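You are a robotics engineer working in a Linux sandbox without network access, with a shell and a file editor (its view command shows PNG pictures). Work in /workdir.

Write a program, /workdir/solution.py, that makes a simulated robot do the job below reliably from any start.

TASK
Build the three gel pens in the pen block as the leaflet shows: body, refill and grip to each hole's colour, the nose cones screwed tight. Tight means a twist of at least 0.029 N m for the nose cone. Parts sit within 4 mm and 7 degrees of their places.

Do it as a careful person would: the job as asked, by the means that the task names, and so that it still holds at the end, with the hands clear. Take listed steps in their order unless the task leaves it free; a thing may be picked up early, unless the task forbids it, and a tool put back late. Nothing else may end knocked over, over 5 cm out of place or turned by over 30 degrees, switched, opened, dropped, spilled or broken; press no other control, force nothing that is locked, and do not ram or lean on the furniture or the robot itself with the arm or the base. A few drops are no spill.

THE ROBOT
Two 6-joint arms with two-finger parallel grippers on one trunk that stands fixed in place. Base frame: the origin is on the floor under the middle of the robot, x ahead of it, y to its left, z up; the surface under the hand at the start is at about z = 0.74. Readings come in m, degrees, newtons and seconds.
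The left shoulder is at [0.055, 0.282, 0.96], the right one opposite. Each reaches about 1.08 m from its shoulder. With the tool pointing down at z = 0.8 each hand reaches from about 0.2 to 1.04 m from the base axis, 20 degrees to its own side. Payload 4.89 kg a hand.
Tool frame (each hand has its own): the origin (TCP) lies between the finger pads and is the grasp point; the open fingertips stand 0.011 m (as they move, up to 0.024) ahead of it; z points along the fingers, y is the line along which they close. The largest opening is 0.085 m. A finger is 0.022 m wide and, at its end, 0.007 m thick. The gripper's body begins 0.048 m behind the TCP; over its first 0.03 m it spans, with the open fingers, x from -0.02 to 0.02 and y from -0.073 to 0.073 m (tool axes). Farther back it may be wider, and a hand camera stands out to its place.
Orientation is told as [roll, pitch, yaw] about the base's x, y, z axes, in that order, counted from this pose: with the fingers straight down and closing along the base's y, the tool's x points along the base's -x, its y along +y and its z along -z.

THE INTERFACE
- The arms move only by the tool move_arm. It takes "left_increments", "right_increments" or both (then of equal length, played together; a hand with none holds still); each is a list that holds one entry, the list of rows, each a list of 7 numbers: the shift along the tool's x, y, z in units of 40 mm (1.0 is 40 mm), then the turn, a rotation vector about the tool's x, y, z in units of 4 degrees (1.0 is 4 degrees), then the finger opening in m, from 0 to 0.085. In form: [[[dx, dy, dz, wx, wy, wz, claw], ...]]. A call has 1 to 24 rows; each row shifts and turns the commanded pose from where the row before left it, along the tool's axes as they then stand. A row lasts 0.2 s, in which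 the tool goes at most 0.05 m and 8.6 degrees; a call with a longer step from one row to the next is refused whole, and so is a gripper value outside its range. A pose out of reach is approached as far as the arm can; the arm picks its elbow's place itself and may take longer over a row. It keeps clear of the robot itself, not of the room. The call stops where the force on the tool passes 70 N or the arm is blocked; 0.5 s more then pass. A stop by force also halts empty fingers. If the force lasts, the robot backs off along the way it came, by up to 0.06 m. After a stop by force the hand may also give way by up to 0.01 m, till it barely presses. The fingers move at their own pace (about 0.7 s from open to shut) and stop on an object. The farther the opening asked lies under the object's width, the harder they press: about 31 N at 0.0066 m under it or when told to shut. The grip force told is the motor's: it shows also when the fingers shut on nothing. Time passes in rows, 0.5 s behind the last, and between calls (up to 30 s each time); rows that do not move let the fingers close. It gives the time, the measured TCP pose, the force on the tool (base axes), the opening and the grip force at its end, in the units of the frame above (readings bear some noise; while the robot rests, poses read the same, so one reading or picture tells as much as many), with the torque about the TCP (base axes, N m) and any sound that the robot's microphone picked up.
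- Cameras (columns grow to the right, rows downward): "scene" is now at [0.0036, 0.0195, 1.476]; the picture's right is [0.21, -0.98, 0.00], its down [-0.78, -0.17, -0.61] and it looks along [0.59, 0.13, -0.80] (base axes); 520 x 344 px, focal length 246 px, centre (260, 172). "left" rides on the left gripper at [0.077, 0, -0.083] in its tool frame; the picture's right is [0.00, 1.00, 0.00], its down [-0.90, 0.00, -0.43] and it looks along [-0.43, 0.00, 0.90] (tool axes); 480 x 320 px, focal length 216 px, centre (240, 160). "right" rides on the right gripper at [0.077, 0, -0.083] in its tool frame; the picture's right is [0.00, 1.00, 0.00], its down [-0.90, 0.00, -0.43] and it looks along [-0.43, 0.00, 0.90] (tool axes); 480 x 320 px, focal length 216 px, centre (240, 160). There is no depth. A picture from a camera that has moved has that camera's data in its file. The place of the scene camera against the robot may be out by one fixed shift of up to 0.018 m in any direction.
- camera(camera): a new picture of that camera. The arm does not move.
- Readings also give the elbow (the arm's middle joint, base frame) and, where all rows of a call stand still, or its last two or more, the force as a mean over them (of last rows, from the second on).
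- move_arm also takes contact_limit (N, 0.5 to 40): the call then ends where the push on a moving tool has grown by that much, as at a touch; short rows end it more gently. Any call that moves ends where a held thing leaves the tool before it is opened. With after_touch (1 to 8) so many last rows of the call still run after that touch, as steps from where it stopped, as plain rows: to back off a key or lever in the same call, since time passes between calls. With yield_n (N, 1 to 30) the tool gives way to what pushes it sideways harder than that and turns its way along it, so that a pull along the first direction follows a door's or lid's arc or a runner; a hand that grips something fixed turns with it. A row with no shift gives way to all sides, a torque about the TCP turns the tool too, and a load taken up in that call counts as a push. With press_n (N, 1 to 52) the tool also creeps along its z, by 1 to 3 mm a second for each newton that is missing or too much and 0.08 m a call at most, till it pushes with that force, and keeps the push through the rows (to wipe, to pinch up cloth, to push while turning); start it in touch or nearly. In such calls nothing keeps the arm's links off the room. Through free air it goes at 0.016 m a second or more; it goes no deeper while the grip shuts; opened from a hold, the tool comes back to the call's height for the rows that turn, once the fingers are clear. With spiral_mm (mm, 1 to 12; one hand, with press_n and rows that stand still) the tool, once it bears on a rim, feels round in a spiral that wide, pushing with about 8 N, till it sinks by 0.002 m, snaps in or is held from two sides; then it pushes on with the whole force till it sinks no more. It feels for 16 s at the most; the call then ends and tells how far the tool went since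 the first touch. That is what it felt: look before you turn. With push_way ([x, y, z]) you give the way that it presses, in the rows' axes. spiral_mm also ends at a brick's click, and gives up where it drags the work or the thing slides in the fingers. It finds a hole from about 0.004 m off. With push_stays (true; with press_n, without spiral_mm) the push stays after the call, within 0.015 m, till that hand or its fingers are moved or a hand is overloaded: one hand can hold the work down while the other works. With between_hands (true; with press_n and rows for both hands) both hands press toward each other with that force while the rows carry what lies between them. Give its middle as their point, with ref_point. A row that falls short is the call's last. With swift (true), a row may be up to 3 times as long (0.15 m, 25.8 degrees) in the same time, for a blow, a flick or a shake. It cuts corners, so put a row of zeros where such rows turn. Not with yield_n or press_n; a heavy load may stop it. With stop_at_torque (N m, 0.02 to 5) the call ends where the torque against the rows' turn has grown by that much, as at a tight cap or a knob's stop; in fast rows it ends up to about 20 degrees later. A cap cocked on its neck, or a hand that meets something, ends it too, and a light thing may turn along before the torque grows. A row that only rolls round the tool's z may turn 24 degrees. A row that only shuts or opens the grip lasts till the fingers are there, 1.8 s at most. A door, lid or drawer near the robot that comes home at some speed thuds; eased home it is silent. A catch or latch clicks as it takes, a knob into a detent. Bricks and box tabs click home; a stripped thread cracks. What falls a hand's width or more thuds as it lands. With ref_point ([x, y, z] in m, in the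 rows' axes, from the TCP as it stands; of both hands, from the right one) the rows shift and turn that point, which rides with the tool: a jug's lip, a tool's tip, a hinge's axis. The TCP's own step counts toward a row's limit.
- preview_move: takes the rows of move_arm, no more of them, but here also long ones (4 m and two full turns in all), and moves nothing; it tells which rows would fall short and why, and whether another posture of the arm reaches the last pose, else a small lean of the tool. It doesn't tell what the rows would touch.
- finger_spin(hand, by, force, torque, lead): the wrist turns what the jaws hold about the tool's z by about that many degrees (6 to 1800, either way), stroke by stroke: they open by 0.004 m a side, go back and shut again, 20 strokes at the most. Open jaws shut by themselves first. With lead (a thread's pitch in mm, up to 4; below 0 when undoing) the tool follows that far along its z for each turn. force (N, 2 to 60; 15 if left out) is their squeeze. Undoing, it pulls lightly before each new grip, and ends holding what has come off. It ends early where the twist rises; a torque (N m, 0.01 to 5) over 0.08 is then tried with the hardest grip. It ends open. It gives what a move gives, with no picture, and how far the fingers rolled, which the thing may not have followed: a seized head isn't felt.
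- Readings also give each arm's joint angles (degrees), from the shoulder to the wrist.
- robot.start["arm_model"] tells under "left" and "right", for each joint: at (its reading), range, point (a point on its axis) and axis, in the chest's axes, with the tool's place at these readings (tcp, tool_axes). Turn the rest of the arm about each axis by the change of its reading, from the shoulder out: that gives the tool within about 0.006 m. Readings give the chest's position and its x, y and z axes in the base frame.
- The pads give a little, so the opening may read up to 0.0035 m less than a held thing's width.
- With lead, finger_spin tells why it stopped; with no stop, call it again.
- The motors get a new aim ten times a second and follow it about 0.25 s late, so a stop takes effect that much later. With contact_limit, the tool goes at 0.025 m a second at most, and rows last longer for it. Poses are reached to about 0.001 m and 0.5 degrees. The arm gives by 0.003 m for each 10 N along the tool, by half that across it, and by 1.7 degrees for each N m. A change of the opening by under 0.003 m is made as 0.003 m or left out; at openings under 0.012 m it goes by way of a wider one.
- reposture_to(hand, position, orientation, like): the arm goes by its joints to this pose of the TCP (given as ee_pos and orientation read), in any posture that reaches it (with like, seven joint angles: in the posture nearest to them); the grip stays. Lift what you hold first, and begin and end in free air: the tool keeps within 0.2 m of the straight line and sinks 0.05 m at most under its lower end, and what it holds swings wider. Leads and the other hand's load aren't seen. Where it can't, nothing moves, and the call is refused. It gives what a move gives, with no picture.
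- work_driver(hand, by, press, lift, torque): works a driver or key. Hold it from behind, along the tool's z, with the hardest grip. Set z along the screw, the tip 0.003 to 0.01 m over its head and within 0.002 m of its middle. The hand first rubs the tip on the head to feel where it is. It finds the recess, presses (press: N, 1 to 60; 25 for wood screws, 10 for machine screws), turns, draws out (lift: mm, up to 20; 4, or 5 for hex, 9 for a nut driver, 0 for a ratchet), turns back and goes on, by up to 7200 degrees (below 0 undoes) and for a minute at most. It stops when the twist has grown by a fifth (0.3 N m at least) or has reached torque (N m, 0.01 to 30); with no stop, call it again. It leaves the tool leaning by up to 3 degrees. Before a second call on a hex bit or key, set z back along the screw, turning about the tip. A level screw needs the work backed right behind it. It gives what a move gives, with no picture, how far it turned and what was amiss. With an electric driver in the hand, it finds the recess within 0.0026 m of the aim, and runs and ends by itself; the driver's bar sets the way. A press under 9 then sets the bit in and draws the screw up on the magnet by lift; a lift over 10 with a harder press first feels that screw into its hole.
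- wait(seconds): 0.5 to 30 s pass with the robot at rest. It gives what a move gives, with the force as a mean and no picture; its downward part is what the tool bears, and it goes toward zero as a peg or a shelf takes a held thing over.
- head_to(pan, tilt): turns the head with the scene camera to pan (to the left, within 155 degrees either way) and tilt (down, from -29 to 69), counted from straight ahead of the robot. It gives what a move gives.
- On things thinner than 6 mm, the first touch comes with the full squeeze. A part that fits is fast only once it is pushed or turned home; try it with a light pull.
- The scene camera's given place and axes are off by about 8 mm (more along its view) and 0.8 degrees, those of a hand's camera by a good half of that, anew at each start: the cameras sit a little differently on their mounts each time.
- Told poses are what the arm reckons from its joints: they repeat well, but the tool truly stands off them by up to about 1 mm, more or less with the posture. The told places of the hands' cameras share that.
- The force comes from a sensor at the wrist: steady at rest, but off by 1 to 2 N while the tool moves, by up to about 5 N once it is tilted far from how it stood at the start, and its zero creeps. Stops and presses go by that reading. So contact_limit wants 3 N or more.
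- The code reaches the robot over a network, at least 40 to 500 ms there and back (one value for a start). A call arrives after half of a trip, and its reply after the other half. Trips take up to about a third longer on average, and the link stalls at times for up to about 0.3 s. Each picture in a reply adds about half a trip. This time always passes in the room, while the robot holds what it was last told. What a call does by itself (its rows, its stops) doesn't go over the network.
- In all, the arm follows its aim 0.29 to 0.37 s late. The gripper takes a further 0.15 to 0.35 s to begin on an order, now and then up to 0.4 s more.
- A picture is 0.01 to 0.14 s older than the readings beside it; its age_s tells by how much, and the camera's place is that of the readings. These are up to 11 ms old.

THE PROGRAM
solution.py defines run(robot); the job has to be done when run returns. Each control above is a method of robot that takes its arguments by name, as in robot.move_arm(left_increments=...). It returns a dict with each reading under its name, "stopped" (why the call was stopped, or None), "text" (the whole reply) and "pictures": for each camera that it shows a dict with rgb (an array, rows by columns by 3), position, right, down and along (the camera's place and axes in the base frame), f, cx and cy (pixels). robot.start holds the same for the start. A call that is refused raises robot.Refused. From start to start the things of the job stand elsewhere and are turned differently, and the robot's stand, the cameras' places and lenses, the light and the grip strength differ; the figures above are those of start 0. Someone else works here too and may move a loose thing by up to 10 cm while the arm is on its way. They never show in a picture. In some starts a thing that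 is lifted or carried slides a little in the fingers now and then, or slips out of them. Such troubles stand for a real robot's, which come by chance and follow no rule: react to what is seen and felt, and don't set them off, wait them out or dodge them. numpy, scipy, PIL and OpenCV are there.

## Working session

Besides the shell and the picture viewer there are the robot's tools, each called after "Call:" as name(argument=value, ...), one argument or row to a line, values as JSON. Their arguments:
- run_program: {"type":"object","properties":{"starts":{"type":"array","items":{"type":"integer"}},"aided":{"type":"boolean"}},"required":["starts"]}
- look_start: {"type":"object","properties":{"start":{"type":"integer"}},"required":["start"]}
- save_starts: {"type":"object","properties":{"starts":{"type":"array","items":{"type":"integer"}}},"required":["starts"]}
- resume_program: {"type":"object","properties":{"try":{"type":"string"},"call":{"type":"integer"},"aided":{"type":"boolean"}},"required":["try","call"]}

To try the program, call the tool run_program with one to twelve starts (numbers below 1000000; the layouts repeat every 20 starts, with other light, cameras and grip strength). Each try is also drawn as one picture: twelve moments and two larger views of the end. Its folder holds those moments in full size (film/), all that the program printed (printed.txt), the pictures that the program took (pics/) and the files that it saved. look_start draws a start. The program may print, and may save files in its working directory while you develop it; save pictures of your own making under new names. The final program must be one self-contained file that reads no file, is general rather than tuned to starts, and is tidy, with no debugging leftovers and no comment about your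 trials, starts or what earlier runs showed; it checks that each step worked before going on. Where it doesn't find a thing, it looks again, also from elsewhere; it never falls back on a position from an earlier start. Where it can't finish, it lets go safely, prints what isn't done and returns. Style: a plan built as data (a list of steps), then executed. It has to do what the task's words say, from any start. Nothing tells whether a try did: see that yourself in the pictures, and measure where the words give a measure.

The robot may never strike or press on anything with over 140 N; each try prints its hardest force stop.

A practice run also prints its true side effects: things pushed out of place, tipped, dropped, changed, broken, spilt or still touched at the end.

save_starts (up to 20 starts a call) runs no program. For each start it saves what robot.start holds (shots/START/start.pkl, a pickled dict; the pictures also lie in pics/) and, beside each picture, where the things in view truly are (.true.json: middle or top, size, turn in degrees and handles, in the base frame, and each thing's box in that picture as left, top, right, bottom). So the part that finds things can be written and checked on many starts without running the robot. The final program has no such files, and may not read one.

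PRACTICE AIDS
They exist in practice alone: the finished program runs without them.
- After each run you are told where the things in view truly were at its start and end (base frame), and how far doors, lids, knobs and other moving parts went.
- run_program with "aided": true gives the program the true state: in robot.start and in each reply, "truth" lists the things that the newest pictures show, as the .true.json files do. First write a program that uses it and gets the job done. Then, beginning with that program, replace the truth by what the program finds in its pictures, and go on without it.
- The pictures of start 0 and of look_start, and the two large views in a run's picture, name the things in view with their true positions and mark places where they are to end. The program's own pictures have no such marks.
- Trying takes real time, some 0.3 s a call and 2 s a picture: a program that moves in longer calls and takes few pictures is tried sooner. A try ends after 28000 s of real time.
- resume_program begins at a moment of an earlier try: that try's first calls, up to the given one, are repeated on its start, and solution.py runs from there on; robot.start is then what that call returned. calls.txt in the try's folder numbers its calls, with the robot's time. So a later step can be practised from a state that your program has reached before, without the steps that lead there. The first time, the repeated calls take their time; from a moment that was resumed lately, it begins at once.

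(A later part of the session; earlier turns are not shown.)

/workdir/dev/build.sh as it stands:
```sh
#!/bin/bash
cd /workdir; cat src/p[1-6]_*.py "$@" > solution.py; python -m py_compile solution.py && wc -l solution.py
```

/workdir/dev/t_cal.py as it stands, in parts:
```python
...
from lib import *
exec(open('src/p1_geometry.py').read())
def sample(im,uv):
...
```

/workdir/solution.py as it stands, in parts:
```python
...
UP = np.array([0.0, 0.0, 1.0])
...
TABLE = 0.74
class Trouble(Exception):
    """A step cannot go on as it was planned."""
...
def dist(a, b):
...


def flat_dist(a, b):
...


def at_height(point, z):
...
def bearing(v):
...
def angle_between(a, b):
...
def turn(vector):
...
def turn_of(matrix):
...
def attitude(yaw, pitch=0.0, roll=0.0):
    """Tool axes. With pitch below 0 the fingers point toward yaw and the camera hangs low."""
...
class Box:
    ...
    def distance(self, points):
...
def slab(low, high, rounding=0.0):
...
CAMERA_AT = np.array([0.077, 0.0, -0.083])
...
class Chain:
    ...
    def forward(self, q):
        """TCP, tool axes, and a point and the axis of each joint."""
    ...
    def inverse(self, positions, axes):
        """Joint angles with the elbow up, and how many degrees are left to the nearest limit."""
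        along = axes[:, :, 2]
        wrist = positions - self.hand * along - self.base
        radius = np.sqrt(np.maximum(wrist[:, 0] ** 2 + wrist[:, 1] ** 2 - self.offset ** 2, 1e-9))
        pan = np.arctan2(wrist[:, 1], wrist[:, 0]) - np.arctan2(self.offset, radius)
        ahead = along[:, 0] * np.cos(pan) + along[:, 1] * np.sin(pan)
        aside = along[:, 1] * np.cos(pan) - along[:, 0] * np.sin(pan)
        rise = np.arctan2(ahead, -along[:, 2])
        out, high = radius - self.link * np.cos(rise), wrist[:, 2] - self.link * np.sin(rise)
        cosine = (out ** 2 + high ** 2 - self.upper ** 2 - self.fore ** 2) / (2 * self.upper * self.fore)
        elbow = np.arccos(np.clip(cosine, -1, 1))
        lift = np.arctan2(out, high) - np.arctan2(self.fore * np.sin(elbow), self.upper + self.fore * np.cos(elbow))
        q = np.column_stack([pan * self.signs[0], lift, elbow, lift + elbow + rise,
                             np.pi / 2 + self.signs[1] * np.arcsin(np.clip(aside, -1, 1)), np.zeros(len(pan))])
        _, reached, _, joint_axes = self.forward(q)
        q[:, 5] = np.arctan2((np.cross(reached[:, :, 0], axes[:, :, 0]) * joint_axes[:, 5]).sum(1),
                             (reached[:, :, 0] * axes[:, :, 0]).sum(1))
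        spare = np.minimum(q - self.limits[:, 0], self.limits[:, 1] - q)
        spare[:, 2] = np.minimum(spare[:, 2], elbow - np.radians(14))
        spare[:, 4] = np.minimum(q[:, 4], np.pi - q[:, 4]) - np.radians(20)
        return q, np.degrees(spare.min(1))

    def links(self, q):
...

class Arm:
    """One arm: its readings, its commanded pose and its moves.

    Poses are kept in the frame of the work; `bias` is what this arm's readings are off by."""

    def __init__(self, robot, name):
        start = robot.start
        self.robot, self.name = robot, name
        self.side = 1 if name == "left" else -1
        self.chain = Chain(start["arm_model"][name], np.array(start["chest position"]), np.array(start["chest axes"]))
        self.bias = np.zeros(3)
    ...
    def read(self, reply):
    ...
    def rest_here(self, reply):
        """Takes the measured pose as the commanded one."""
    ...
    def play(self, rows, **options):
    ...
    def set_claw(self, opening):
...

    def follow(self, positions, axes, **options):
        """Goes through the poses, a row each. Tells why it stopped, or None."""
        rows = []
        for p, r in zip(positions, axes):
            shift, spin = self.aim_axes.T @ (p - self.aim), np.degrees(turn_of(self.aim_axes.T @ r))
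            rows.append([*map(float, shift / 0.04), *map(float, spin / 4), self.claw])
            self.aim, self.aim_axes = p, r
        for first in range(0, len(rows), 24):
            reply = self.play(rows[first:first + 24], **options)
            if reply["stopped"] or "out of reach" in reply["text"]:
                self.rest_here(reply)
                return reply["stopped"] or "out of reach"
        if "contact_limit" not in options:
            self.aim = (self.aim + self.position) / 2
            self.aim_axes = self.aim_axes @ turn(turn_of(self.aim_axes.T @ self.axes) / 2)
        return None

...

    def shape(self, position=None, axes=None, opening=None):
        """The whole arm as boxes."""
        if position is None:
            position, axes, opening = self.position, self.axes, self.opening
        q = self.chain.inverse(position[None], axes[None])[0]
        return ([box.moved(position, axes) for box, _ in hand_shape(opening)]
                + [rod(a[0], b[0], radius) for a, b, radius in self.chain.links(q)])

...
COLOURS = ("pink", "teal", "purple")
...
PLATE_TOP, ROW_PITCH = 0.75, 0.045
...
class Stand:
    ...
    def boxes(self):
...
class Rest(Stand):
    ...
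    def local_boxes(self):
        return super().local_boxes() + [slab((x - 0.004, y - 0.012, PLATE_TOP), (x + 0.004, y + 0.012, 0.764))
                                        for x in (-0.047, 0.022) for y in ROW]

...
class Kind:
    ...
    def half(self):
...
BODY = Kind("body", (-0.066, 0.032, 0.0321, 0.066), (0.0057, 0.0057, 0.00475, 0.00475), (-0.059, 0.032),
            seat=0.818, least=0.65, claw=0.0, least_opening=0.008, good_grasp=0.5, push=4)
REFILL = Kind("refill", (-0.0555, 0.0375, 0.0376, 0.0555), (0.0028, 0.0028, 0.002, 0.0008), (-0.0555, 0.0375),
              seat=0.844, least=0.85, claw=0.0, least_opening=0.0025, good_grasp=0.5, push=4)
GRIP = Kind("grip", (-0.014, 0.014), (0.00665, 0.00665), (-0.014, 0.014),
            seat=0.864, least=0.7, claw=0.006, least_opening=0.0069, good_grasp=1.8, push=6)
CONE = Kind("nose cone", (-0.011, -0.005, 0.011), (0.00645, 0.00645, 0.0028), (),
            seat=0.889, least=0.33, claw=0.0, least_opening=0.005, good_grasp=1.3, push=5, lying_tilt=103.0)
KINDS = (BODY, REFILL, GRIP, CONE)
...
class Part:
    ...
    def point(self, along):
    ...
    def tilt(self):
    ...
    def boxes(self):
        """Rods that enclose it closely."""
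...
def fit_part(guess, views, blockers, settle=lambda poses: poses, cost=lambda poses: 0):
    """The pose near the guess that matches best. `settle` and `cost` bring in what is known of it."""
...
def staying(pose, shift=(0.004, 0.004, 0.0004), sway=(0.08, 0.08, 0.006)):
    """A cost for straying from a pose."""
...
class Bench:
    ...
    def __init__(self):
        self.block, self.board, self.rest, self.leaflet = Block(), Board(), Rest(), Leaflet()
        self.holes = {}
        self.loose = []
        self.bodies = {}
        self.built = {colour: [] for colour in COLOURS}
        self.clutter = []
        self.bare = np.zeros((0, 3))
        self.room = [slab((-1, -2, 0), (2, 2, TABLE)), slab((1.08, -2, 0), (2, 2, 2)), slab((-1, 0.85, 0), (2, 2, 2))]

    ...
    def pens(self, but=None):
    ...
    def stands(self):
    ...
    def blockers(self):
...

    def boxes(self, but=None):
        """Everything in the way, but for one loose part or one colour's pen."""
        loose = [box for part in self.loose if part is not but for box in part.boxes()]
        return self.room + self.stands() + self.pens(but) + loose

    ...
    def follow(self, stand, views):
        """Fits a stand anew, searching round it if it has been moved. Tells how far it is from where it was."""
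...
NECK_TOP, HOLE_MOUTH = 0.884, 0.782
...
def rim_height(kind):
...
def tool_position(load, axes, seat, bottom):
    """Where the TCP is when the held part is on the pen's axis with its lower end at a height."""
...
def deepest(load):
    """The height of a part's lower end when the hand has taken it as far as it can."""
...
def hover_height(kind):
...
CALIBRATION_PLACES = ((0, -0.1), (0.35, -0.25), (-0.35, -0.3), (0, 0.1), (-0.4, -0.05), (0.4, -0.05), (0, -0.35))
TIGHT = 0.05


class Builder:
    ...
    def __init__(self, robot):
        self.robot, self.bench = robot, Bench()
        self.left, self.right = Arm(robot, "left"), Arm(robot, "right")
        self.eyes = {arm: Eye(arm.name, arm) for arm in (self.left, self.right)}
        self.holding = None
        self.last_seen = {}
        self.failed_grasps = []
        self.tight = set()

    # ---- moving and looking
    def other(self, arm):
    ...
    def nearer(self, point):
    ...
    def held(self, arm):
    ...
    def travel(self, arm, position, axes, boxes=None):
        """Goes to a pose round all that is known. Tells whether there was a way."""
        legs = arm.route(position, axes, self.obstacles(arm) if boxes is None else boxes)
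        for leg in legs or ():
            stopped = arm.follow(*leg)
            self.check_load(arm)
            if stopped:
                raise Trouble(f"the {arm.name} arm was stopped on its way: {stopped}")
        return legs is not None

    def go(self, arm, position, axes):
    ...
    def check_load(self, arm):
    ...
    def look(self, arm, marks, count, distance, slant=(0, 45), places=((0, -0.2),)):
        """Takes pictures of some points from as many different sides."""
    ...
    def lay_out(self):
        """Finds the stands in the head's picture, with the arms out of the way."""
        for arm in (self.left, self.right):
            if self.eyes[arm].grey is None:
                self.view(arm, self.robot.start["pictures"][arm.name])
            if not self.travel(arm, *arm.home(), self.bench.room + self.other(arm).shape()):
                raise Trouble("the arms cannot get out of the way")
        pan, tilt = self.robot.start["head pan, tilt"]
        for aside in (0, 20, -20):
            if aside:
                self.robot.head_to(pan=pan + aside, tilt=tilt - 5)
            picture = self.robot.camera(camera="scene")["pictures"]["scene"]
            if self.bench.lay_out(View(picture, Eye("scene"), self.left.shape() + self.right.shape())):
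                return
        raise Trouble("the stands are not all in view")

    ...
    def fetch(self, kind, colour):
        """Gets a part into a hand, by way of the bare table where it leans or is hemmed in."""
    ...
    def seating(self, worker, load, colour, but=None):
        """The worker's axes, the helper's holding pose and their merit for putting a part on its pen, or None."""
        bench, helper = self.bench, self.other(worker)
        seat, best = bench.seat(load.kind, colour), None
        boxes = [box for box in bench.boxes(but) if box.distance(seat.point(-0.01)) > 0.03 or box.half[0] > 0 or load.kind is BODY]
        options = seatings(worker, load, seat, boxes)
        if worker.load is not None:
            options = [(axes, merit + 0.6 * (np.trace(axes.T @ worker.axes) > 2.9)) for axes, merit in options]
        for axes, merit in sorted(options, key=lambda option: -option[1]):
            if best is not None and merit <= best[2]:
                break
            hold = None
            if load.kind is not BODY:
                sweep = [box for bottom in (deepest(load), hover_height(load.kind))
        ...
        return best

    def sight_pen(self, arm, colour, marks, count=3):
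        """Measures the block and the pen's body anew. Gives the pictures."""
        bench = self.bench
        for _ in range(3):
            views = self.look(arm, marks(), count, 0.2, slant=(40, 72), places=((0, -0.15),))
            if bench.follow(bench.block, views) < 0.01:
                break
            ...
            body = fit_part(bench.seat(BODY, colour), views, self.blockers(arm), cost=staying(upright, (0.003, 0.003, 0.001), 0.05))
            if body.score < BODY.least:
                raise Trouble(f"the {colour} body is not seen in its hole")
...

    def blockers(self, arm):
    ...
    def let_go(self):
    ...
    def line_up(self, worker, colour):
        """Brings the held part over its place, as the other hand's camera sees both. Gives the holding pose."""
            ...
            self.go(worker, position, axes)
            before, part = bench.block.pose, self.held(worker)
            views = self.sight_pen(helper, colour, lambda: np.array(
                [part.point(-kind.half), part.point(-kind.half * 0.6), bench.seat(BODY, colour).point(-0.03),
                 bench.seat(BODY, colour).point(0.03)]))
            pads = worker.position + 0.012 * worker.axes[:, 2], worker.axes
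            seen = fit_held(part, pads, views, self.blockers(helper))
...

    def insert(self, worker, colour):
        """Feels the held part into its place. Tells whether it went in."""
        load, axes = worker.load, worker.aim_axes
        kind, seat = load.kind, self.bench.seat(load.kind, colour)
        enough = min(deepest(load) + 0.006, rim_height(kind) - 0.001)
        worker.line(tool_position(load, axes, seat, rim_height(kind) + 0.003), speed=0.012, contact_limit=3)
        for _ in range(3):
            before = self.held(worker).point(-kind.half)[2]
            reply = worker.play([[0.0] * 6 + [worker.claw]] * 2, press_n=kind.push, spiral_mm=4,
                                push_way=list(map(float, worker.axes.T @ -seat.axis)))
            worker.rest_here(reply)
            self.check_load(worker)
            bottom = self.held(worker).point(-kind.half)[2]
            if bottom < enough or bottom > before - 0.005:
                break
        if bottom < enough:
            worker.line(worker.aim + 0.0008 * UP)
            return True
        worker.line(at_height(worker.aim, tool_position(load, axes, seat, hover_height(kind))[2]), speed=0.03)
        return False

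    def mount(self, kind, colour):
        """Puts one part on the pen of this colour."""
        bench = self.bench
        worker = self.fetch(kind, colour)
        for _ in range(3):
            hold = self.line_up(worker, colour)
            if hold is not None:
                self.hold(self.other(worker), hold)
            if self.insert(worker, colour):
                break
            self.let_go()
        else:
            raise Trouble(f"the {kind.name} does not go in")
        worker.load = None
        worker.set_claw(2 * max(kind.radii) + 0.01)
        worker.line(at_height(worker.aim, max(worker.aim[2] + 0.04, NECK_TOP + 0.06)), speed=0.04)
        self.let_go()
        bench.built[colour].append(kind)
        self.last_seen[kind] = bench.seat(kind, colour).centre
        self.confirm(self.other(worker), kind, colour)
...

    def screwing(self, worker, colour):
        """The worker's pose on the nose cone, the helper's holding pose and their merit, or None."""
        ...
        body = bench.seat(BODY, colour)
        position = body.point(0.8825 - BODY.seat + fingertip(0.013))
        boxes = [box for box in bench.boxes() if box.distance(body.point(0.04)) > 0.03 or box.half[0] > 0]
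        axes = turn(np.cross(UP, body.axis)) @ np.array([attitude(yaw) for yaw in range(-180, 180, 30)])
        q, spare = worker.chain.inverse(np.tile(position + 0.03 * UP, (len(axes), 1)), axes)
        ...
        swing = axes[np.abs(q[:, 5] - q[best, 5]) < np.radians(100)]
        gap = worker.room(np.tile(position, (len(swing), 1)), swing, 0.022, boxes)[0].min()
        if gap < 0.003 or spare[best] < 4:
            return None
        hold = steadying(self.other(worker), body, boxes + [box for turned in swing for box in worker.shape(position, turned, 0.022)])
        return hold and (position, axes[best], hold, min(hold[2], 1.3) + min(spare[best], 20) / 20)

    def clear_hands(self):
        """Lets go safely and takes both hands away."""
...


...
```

```bash
cd /workdir; cp -r src src_v1; python - <<'E'
import re
def sub(path, old, new, count=1):
    s=open(path).read(); assert old in s, (path, old[:60]); open(path,'w').write(s.replace(old,new,count))
P1,P2,P3,P4,P5,P6=[f'src/{n}.py' for n in ('p1_geometry','p2_motion','p3_view','p4_parts','p5_choices','p6_builder')]
sub(P1,'''        spare[:, 2] = np.minimum(spare[:, 2], elbow - np.radians(14))
        spare[:, 4] = np.minimum(q[:, 4], np.pi - q[:, 4]) - np.radians(20)
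        return q, np.degrees(spare.min(1))
''','''        spare[:, 2] = np.minimum(np.radians(152) - elbow, elbow - np.radians(14))
        spare[:, 4] = np.minimum(np.radians(145) - q[:, 4], q[:, 4] - np.radians(20))
        forearm, camera = joints[:, 3] - joints[:, 2], positions + axes @ CAMERA_AT - joints[:, 2]
        nearest = forearm * np.clip((camera * forearm).sum(1, keepdims=True) / self.fore ** 2, 0, 1)
        return q, np.degrees(np.minimum(spare.min(1), 10 * (np.linalg.norm(camera - nearest, axis=1) - 0.095)))
''')
sub(P1,'"""Joint angles with the elbow up, and how many degrees are left to the nearest limit."""','"""Joint angles with the elbow up, and the degrees left till a joint ends or the arm meets itself."""')
s=open(P2).read()
a=s.index('    def follow('); b=s.index('    def shape(')
s=s[:a]+'''    def follow(self, positions, axes, speed=0.22, **options):
        """Goes through the poses in straight lines. Tells why it stopped, or None."""
        rows, at, at_axes = [], self.aim, self.aim_axes
        for position, goal_axes in zip(positions, axes):
            spin = turn_of(at_axes.T @ goal_axes)
            count = int(max(dist(position, at) / (0.2 * speed), np.linalg.norm(spin) / np.radians(8.4))) + 1
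            for done in range(count):
                shift = (at_axes @ turn(spin * done / count)).T @ (position - at) / count
                rows.append([*map(float, shift / 0.04), *map(float, np.degrees(spin) / count / 4), self.claw])
            at, at_axes = position, goal_axes
        for first in range(0, len(rows), 24):
            reply = self.play(rows[first:first + 24], **options)
            self.rest_here(reply)
            if reply["stopped"] or OUT_OF_REACH in reply["text"]:
                return reply["stopped"] or OUT_OF_REACH
        share = 0 if "contact_limit" in options else 0.5
        self.aim = at + share * (self.position - at)
        self.aim_axes = at_axes @ turn(share * turn_of(at_axes.T @ self.axes))
        return None

    def line(self, position, axes=None, speed=0.08, **options):
        """Goes straight to a pose that is near in attitude. Tells why it stopped, or None."""
        return self.follow([position], [self.aim_axes if axes is None else axes], speed, **options)

    def leg(self, start, goal):
        """Poses on a straight line; the hand turns the way that its joints allow."""
        q = self.chain.inverse(np.array([start[0], goal[0]]), np.array([start[1], goal[1]]))[0]
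        rough = self.chain.forward(np.linspace(q[0], q[1], 9))[1]
        swing = np.linalg.norm(turn_of(rough[:-1].transpose(0, 2, 1) @ rough[1:]), axis=1).sum()
        share = np.linspace(0, 1, int(max(dist(start[0], goal[0]) / 0.025, swing / np.radians(6.4))) + 3)[1:, None]
        share = (share + share ** 2 * (3 - 2 * share)) / 2
        axes = self.chain.forward(q[0] + share * (q[1] - q[0]))[1]
        axes = axes @ turn(share * turn_of(axes[-1].T @ goal[1]))
        return start[0] + share * (goal[0] - start[0]), axes

'''+s[b:]
s=s.replace('''

class Arm:''','''

OUT_OF_REACH = "out of reach"


class Arm:''',1)
open(P2,'w').write(s)
sub(P4,'''        self.room = [slab((-1, -2, 0), (2, 2, TABLE)), slab((1.08, -2, 0), (2, 2, 2)), slab((-1, 0.85, 0), (2, 2, 2))]''',
'''        self.room = [slab((-1, -2, 0), (2, 2, TABLE)), slab((-0.3, -0.12, 0), (0.02, 0.12, 1.6)),
                     slab((1.08, -2, 0), (2, 2, 2)), slab((-1, 0.85, 0), (2, 2, 2))]''')
sub(P4,'''    def boxes(self, but=None):
        """Everything in the way, but for one loose part or one colour's pen."""
        loose = [box for part in self.loose if part is not but for box in part.boxes()]
        return self.room + self.stands() + self.pens(but) + loose''','''    def boxes(self, but=None, but_pen=None):
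        """Everything in the way, the table first, but for one loose part and one colour's pen."""
        loose = [box for part in self.loose if part is not but for box in part.boxes()]
        return self.room + self.stands() + self.pens(but_pen) + loose''')
sub(P3,'slab((x - 0.004, y - 0.012, PLATE_TOP), (x + 0.004, y + 0.012, 0.764))','slab((x - 0.005, y - 0.013, PLATE_TOP), (x + 0.005, y + 0.013, 0.764))')
sub(P6,'''            if stopped:
                raise Trouble(f"the {arm.name} arm was stopped on its way: {stopped}")''','''            if stopped == OUT_OF_REACH:
                return False
            if stopped:
                raise Trouble(f"the {arm.name} arm was stopped on its way: {stopped}")''')
sub(P6,'''        boxes = [box for box in bench.boxes(but) if box.distance(seat.point(-0.01)) > 0.03 or box.half[0] > 0 or load.kind is BODY]
''','''        boxes = bench.boxes(but, colour)
''')
sub(P6,'''        boxes = [box for box in bench.boxes() if box.distance(body.point(0.04)) > 0.03 or box.half[0] > 0]
''','''        boxes = bench.boxes(but_pen=colour)
''')
sub(P6,'body.score < BODY.least:','body.score < 0.4 * BODY.least:')
sub(P6,'0.8825 - BODY.seat','0.8822 - BODY.seat')
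sub(P6,'        self.tight = set()\n','        self.rolled = dict.fromkeys(COLOURS, 0.0)\n')
sub(P6,'TIGHT = 0.05\n','TIGHT = 0.045\n')
s=open(P6).read()
a=s.index('    def insert('); b=s.index('    def screwing(')
s=s[:a]+'''    def insert(self, worker, colour):
        """Lowers the held part into its place; where it meets a rim, the hand feels round for the way in."""
        load, axes = worker.load, worker.aim_axes
        kind, seat = load.kind, self.bench.seat(load.kind, colour)
        rim, floor = rim_height(kind), deepest(load)

        def bottom():
            self.check_load(worker)
            return self.held(worker).point(-kind.half)[2]

        held_in = False
        if (worker.line(tool_position(load, axes, seat, rim + 0.005), speed=0.02, contact_limit=3)
                or worker.line(tool_position(load, axes, seat, rim - 0.009), speed=0.008, contact_limit=3)):
            reply = worker.play([[0.0] * 6 + [worker.claw]] * 2, press_n=kind.push, spiral_mm=4,
                                push_way=list(map(float, worker.axes.T @ -seat.axis)))
            worker.rest_here(reply)
            held_in = "sank" in (reply["stopped"] or "")
        if floor + 0.003 < bottom() < rim - 0.004:
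            worker.line(worker.aim + (floor + 0.001 - bottom()) * seat.axis, speed=0.02, contact_limit=kind.push + 2)
        if bottom() > min(floor + 0.006, rim + (0.002 if held_in else -0.001)):
            raise Trouble(f"the {kind.name} does not go in")
        worker.line(worker.aim + 0.0008 * UP)

    def put_on(self, worker, colour):
        """Puts the held part on its pen and lets go of it."""
        kind = worker.load.kind
        for tries_left in (2, 1, 0):
            try:
                hold = self.line_up(worker, colour)
                if hold is not None:
                    self.hold(self.other(worker), hold)
                self.insert(worker, colour)
                break
            except Trouble as trouble:
                if worker.load is None or not tries_left:
                    raise
                print(f"Trying again: {trouble}")
                self.back_off()
        worker.load = None
        worker.set_claw(2 * max(kind.radii) + 0.01)
        worker.line(at_height(worker.aim, max(worker.aim[2] + 0.04, NECK_TOP + 0.06)), speed=0.04)
        self.bench.built[colour].append(kind)
        self.last_seen[kind] = self.bench.seat(kind, colour).centre
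        self.let_go()

    def mount(self, kind, colour):
        """Puts one part on the pen of this colour and checks that it sits."""
        arm = self.nearer(self.bench.block.pose)
        if kind not in self.bench.built[colour]:
            worker = self.fetch(kind, colour)
            self.put_on(worker, colour)
            arm = self.other(worker)
        self.confirm(arm, kind, colour)

    def confirm(self, arm, kind, colour):
        """Checks in pictures that a part sits in its pen."""
        bench = self.bench
        views = self.sight_pen(arm, colour, count=2)
        seat = bench.seat(kind, colour)
        if kind is GRIP or kind is CONE:
            pose = np.concatenate([seat.centre, seat.axis])
            return fit_part(seat, views, self.blockers(arm), cost=staying(pose, (0.002, 0.002, 0.008), 0.05))

    def twist(self, worker):
        """The torque that the wrist bears against screwing, as a mean."""
        total = 0.0
        for _ in range(4):
            worker.read(self.robot.wait(seconds=0.5))
            total -= worker.moment @ worker.axes[:, 2]
        return total / 4

    def tighten(self, worker):
        """Gives the nose cone one firm stroke. Tells the twist that it then stands."""
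        worker.set_claw(0.0)
        if worker.opening < CONE.least_opening:
            raise Trouble("the fingers find no nose cone to turn")
        worker.follow([worker.aim] * 8, worker.aim_axes @ turn(np.radians(np.arange(3, 25, 3))[:, None] * UP))
        strained = self.twist(worker)
        worker.set_claw(SCREW_OPENING)
        return strained - self.twist(worker)

    def screw(self, colour):
        """Screws the nose cone tight from above while the other hand holds the body."""
        merits = {arm: (self.screwing(arm, colour) or [-9])[-1] for arm in (self.right, self.left)}
        worker = self.right if merits[self.right] + 0.3 > merits[self.left] else self.left
        helper = self.other(worker)
        for looks in range(3):
            poses = self.screwing(worker, colour)
            if poses is None:
                raise Trouble("the nose cone cannot be reached from above")
            position, axes, hold, _ = poses
            if looks and dist(position + 0.03 * UP, worker.position) < 0.01:
                break
            worker.set_claw(SCREW_OPENING)
            self.go(worker, position + 0.03 * UP, axes)
            self.sight_pen(helper, colour, count=2)
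        self.hold(helper, hold)
        worker.line(position + 0.03 * UP, axes)
        if worker.line(position, speed=0.015, contact_limit=4):
            raise Trouble("the fingers met the nose cone's tip")
        for _ in range(6):
            lead = 0.5 if self.rolled[colour] < 1000 else 0.05
            reply = self.robot.finger_spin(hand=worker.name, by=360, force=20, torque=TIGHT, lead=lead)
            worker.rest_here(reply)
            worker.claw = worker.opening
            self.rolled[colour] += abs(reply["fingers rolled"])
            if "rose" in reply["text"] and self.tighten(worker) >= TIGHT:
                break
        else:
            raise Trouble("the nose cone does not come tight")
        self.back_off()
        self.confirm(helper, CONE, colour)

'''+s[b:]
a=s.index('    def clear_hands('); b=s.index('        for arm in (self.left, self.right):\n            if arm.load is not None:')
s=s[:a]+'''    def back_off(self):
        """Takes the working hand straight up off the pen, and then the helping hand away."""
        block = self.bench.block
        for arm in (self.left, self.right):
            if arm is self.holding or block.pose is None or flat_dist(arm.position, block.pose) > 0.14:
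                continue
            if arm.load is None:
                arm.set_claw(max(arm.claw, SCREW_OPENING))
                rise = NECK_TOP + 0.06 - arm.aim[2]
            else:
                rise = hover_height(arm.load.kind) - self.held(arm).point(-arm.load.kind.half)[2]
            if rise > 0.002:
                arm.line(arm.aim + rise * UP, speed=0.025, contact_limit=15)
        self.let_go()

    def clear_hands(self):
        """Lets go safely and takes both hands away."""
        self.back_off()
'''+s[b:]
s=s.replace('''    def sight_pen(self, arm, colour, marks, count=3):
        """Measures the block and the pen's body anew. Gives the pictures."""
        bench = self.bench
        for _ in range(3):
            views = self.look(arm, marks(), count, 0.2, slant=(40, 72), places=((0, -0.15),))
''','''    def sight_pen(self, arm, colour, count, part=None):
        """Measures the block and the pen's body anew, in pictures that also show a held part. Gives the pictures."""
        bench = self.bench
        for _ in range(3):
            marks = bench.seat(BODY, colour).point(np.array([[-0.03], [0.03], [0.07]]))
            if part is not None:
                marks = np.vstack([marks[:2], part.point(-part.kind.half * np.array([[1], [0.6]]))])
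            views = self.look(arm, marks, count, 0.2, slant=(40, 72), places=((0, -0.15),))
''')
s=s.replace('''            before, part = bench.block.pose, self.held(worker)
            views = self.sight_pen(helper, colour, lambda: np.array(
                [part.point(-kind.half), part.point(-kind.half * 0.6), bench.seat(BODY, colour).point(-0.03),
                 bench.seat(BODY, colour).point(0.03)]))
''','''            part = self.held(worker)
            views = self.sight_pen(helper, colour, 3, part)
''')
s=s.replace('TIGHT = 0.045\n','TIGHT, SCREW_OPENING = 0.045, 0.022\n').replace('swing, 0.022, boxes','swing, SCREW_OPENING, boxes').replace('turned, 0.022)','turned, SCREW_OPENING)')
open(P6,'w').write(s)
E
cat > dev/debug.py <<'E'


# ======== development only
import time as _time, traceback as _tb, pickle as _pk
np.set_printoptions(precision=1, suppress=True, linewidth=200)
_N = {BODY: 'gel pen body', REFILL: 'gel refill', GRIP: 'pen grip', CONE: 'nose cone'}
_CAP = 3600
class _Cut(BaseException): pass
class _Spy:
    def __init__(s, robot):
        s.r = robot; s.start = robot.start; s.Refused = robot.Refused; s.truth = []; s.t = 0; s.n = 0; s.pics = 0; s.looks = []; s.step = ''; s.bad = 0
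    def __getattr__(s, name):
        f = getattr(s.r, name)
        def call(**k):
            if s.t > _CAP or s.bad > 14: raise _Cut()
            s.n += 1; o = f(**k); s.t = o.get('t', s.t)
            if name == 'camera': s.pics += 1
            if o.get('truth'): s.truth = o['truth']
            txt = o.get('text', '')
            extra = [l for l in txt.split('\n') if 'sound' in l.lower() or 'first touch' in l or 'rolled' in l or 'twist' in l or 'out of reach' in l or 'heard' in l]
            if (o.get('stopped') or extra or 'spiral_mm' in k) and 'left_ee_pos' in o:
                h = 'left' if ('left_increments' in k or k.get('hand') == 'left') else 'right'
                st = str(o.get('stopped')); st = 'touch' if 'changed by' in st else 'sank' if 'sank' in st else st[:70]
                _log(f"   {name} {h} {np.array(o[h+'_ee_pos'])*1000} op={o[h+'_opening']} F={o[h+'_ft_force']} Mz={o[h+'_moment'][2]} stop={st} {[e[-130:] for e in extra]}")
            return o
        return call
_S = [None]
def _log(t): print(f"[{_S[0].n} p{_S[0].pics} {_S[0].t:.0f}s] {t}", flush=True)
def _err(p):
    ts = [t for t in _S[0].truth if t['name'] == _N[p.kind]]
    if not ts: return ''
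    t = min(ts, key=lambda t: dist(t['centre'], p.centre))
    return f"err {(p.centre - t['centre']) * 1000} truth tilt {t['tilt']}"
def _d(p): return f"{p.colour or ''} {p.kind.name} {(p.centre*1000)} tilt {p.tilt():.0f} hd {bearing(p.axis):.0f} sc {p.score:.2f}{' L'*p.leaning} {_err(p)}"
def _ser(o):
    if isinstance(o, Kind): return {'__k': KINDS.index(o)}
    if isinstance(o, (list, tuple)): return type(o)(_ser(x) for x in o)
    if isinstance(o, dict): return {k: _ser(v) for k, v in o.items()}
    if isinstance(o, (Bench, Stand, Part, Box, Arm, Chain, Eye)):
        return {'__c': type(o).__name__, **{k: _ser(v) for k, v in vars(o).items() if k not in ('robot', 'arm')}}
    return o.copy() if isinstance(o, np.ndarray) else o
def _wrap(owner, name, after=None, before=None):
    f = owner[name] if isinstance(owner, dict) else getattr(owner, name)
    def g(*a, **k):
        if before: _log(before(*a, **k))
        o = f(*a, **k)
        if after:
            t = after(o, *a, **k)
            if t: _log(t)
        return o
    if isinstance(owner, dict): owner[name] = g
    else: setattr(owner, name, g)
def _meta(o, b, arm, *a): o.meta = (_S[0].pics, arm.position, arm.axes, arm.opening, _S[0].truth)
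def _keep(o, b, arm, *a, **k):
    import sys
    _S[0].looks.append(dict(n=_S[0].n, step=_S[0].step, by=[sys._getframe(i).f_code.co_name for i in range(2, 8) if sys._getframe(i).f_code.co_name != 'g'],
        arm=arm.name, views=[v.meta for v in o], bench=_ser(b.bench), arms=_ser([b.left, b.right]), eye=_ser(b.eyes[arm])))
def _step(b, s, *a):
    if s != 'clear_hands': _S[0].step = ' '.join([s] + [getattr(x, 'name', x) for x in a])
    return f"== {s} {[getattr(x,'name',x) for x in a]} cpu {_time.process_time():.0f}"
def _bad(o, *a):
    if o: _S[0].bad += 1; return f"!!! {_S[0].step}: {o}"
_G = globals()
_wrap(Builder, 'view', _meta); _wrap(Builder, 'look', _keep)
_wrap(Builder, 'locate', lambda o, *a: ' located ' + _d(o))
_wrap(Builder, 'pick', lambda o, b, arm, *a: f'  picked op {arm.opening} sq {arm.squeeze}', lambda b, arm, p, g, l: f" pick {arm.name} at {g.position*1000} merit {g.merit:.2f} open {g.opening*1000:.0f} lean {np.degrees(np.arctan2(g.load.axis[0], -g.load.axis[2])):.0f} down {angle_between(g.axes[:,2],-UP):.0f} roll {np.degrees(np.arcsin(g.axes[2,1])):.0f} load {g.load.centre*1000}")
_wrap(Builder, 'team_for', lambda o, *a: None if o and o[2] > 1.8 else f"  team {o and (o[0].name, round(float(o[2]),2))}")
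_wrap(Builder, 'put_aside', None, lambda b, arm: ' put aside')
_wrap(Builder, 'search', None, lambda b, k, c: f' search {k.name} {c}')
_wrap(Builder, 'survey', lambda o, b, m, *a, **k: f" survey {m[:2]*1000}: " + ', '.join(f"{(p.colour or '')[:2]}{p.kind.name[0]} {p.score:.2f}" for p in b.bench.loose))
_wrap(Builder, 'hold', lambda o, b, h, p: f"  hold {h.name} merit {p[2]:.2f} op {h.opening} F {h.force}")
_wrap(Builder, 'sight_pen', lambda o, b, arm, c, *a, **k: f"  pen n{len(o)} " + _d(b.bench.bodies[c]) if c in b.bench.bodies else None)
_wrap(Builder, 'confirm', lambda o, b, arm, k, c: o and '  confirm ' + _d(o))
_wrap(Builder, 'tighten', lambda o, *a: f'  tighten {o:.3f}')
_wrap(Builder, 'insert', lambda o, b, w, c: f"  inserted bottom {b.held(w).point(-w.load.kind.half)*1000} op {w.opening}", lambda b, w, c: f"  insert {w.name} at {w.position*1000} seat {b.bench.seat(w.load.kind, c).point(-w.load.kind.half)*1000} deepest {deepest(w.load)*1000:.1f}")
_wrap(_G, 'fit_held', lambda o, p, pads, *a: f"  held moved {pads[1].T@(o.centre-p.centre)*1000} turned {angle_between(o.axis,p.axis):.1f} sc {o.score:.2f} {_err(o)} | assumed {_err(p)[:22]}")
_wrap(Bench, 'follow', lambda o, b, s, v: f"  {s.name} moved {o*1000:.0f}" if o > .003 else None)
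_wrap(Block, 'fit_rings', lambda o, b, v, calibrate=False: f"  rings {o:.2f} n{len(v)} {b.pose[:2]*1000} bias {v[0].eye.arm.bias*1000}" if calibrate or o > .4 else None)
_wrap(_G, 'attempt', _bad, _step)
_run = run
def run(robot):
    import sys
    _S[0] = _Spy(robot); out = sys.stdout; sys.stdout = open('log.txt', 'w')
    try: _run(_S[0])
    except (Exception, _Cut): _tb.print_exc(file=sys.stdout, limit=-3)
    sys.stdout.close(); sys.stdout = out
    _pk.dump(_S[0].looks, open('looks.pkl', 'wb'))
    L = open('log.txt').read().strip().split('\n')
    print(len([l for l in L if '!!!' in l or 'Trying again' in l]), 'troubles;', L[-1][:120], '; last:', _S[0].step)
E
dev/build.sh dev/debug.py; python -m pyflakes solution.py 2>&1 | head
```

```text
1896 solution.py
python3.13: No module named pyflakes
```

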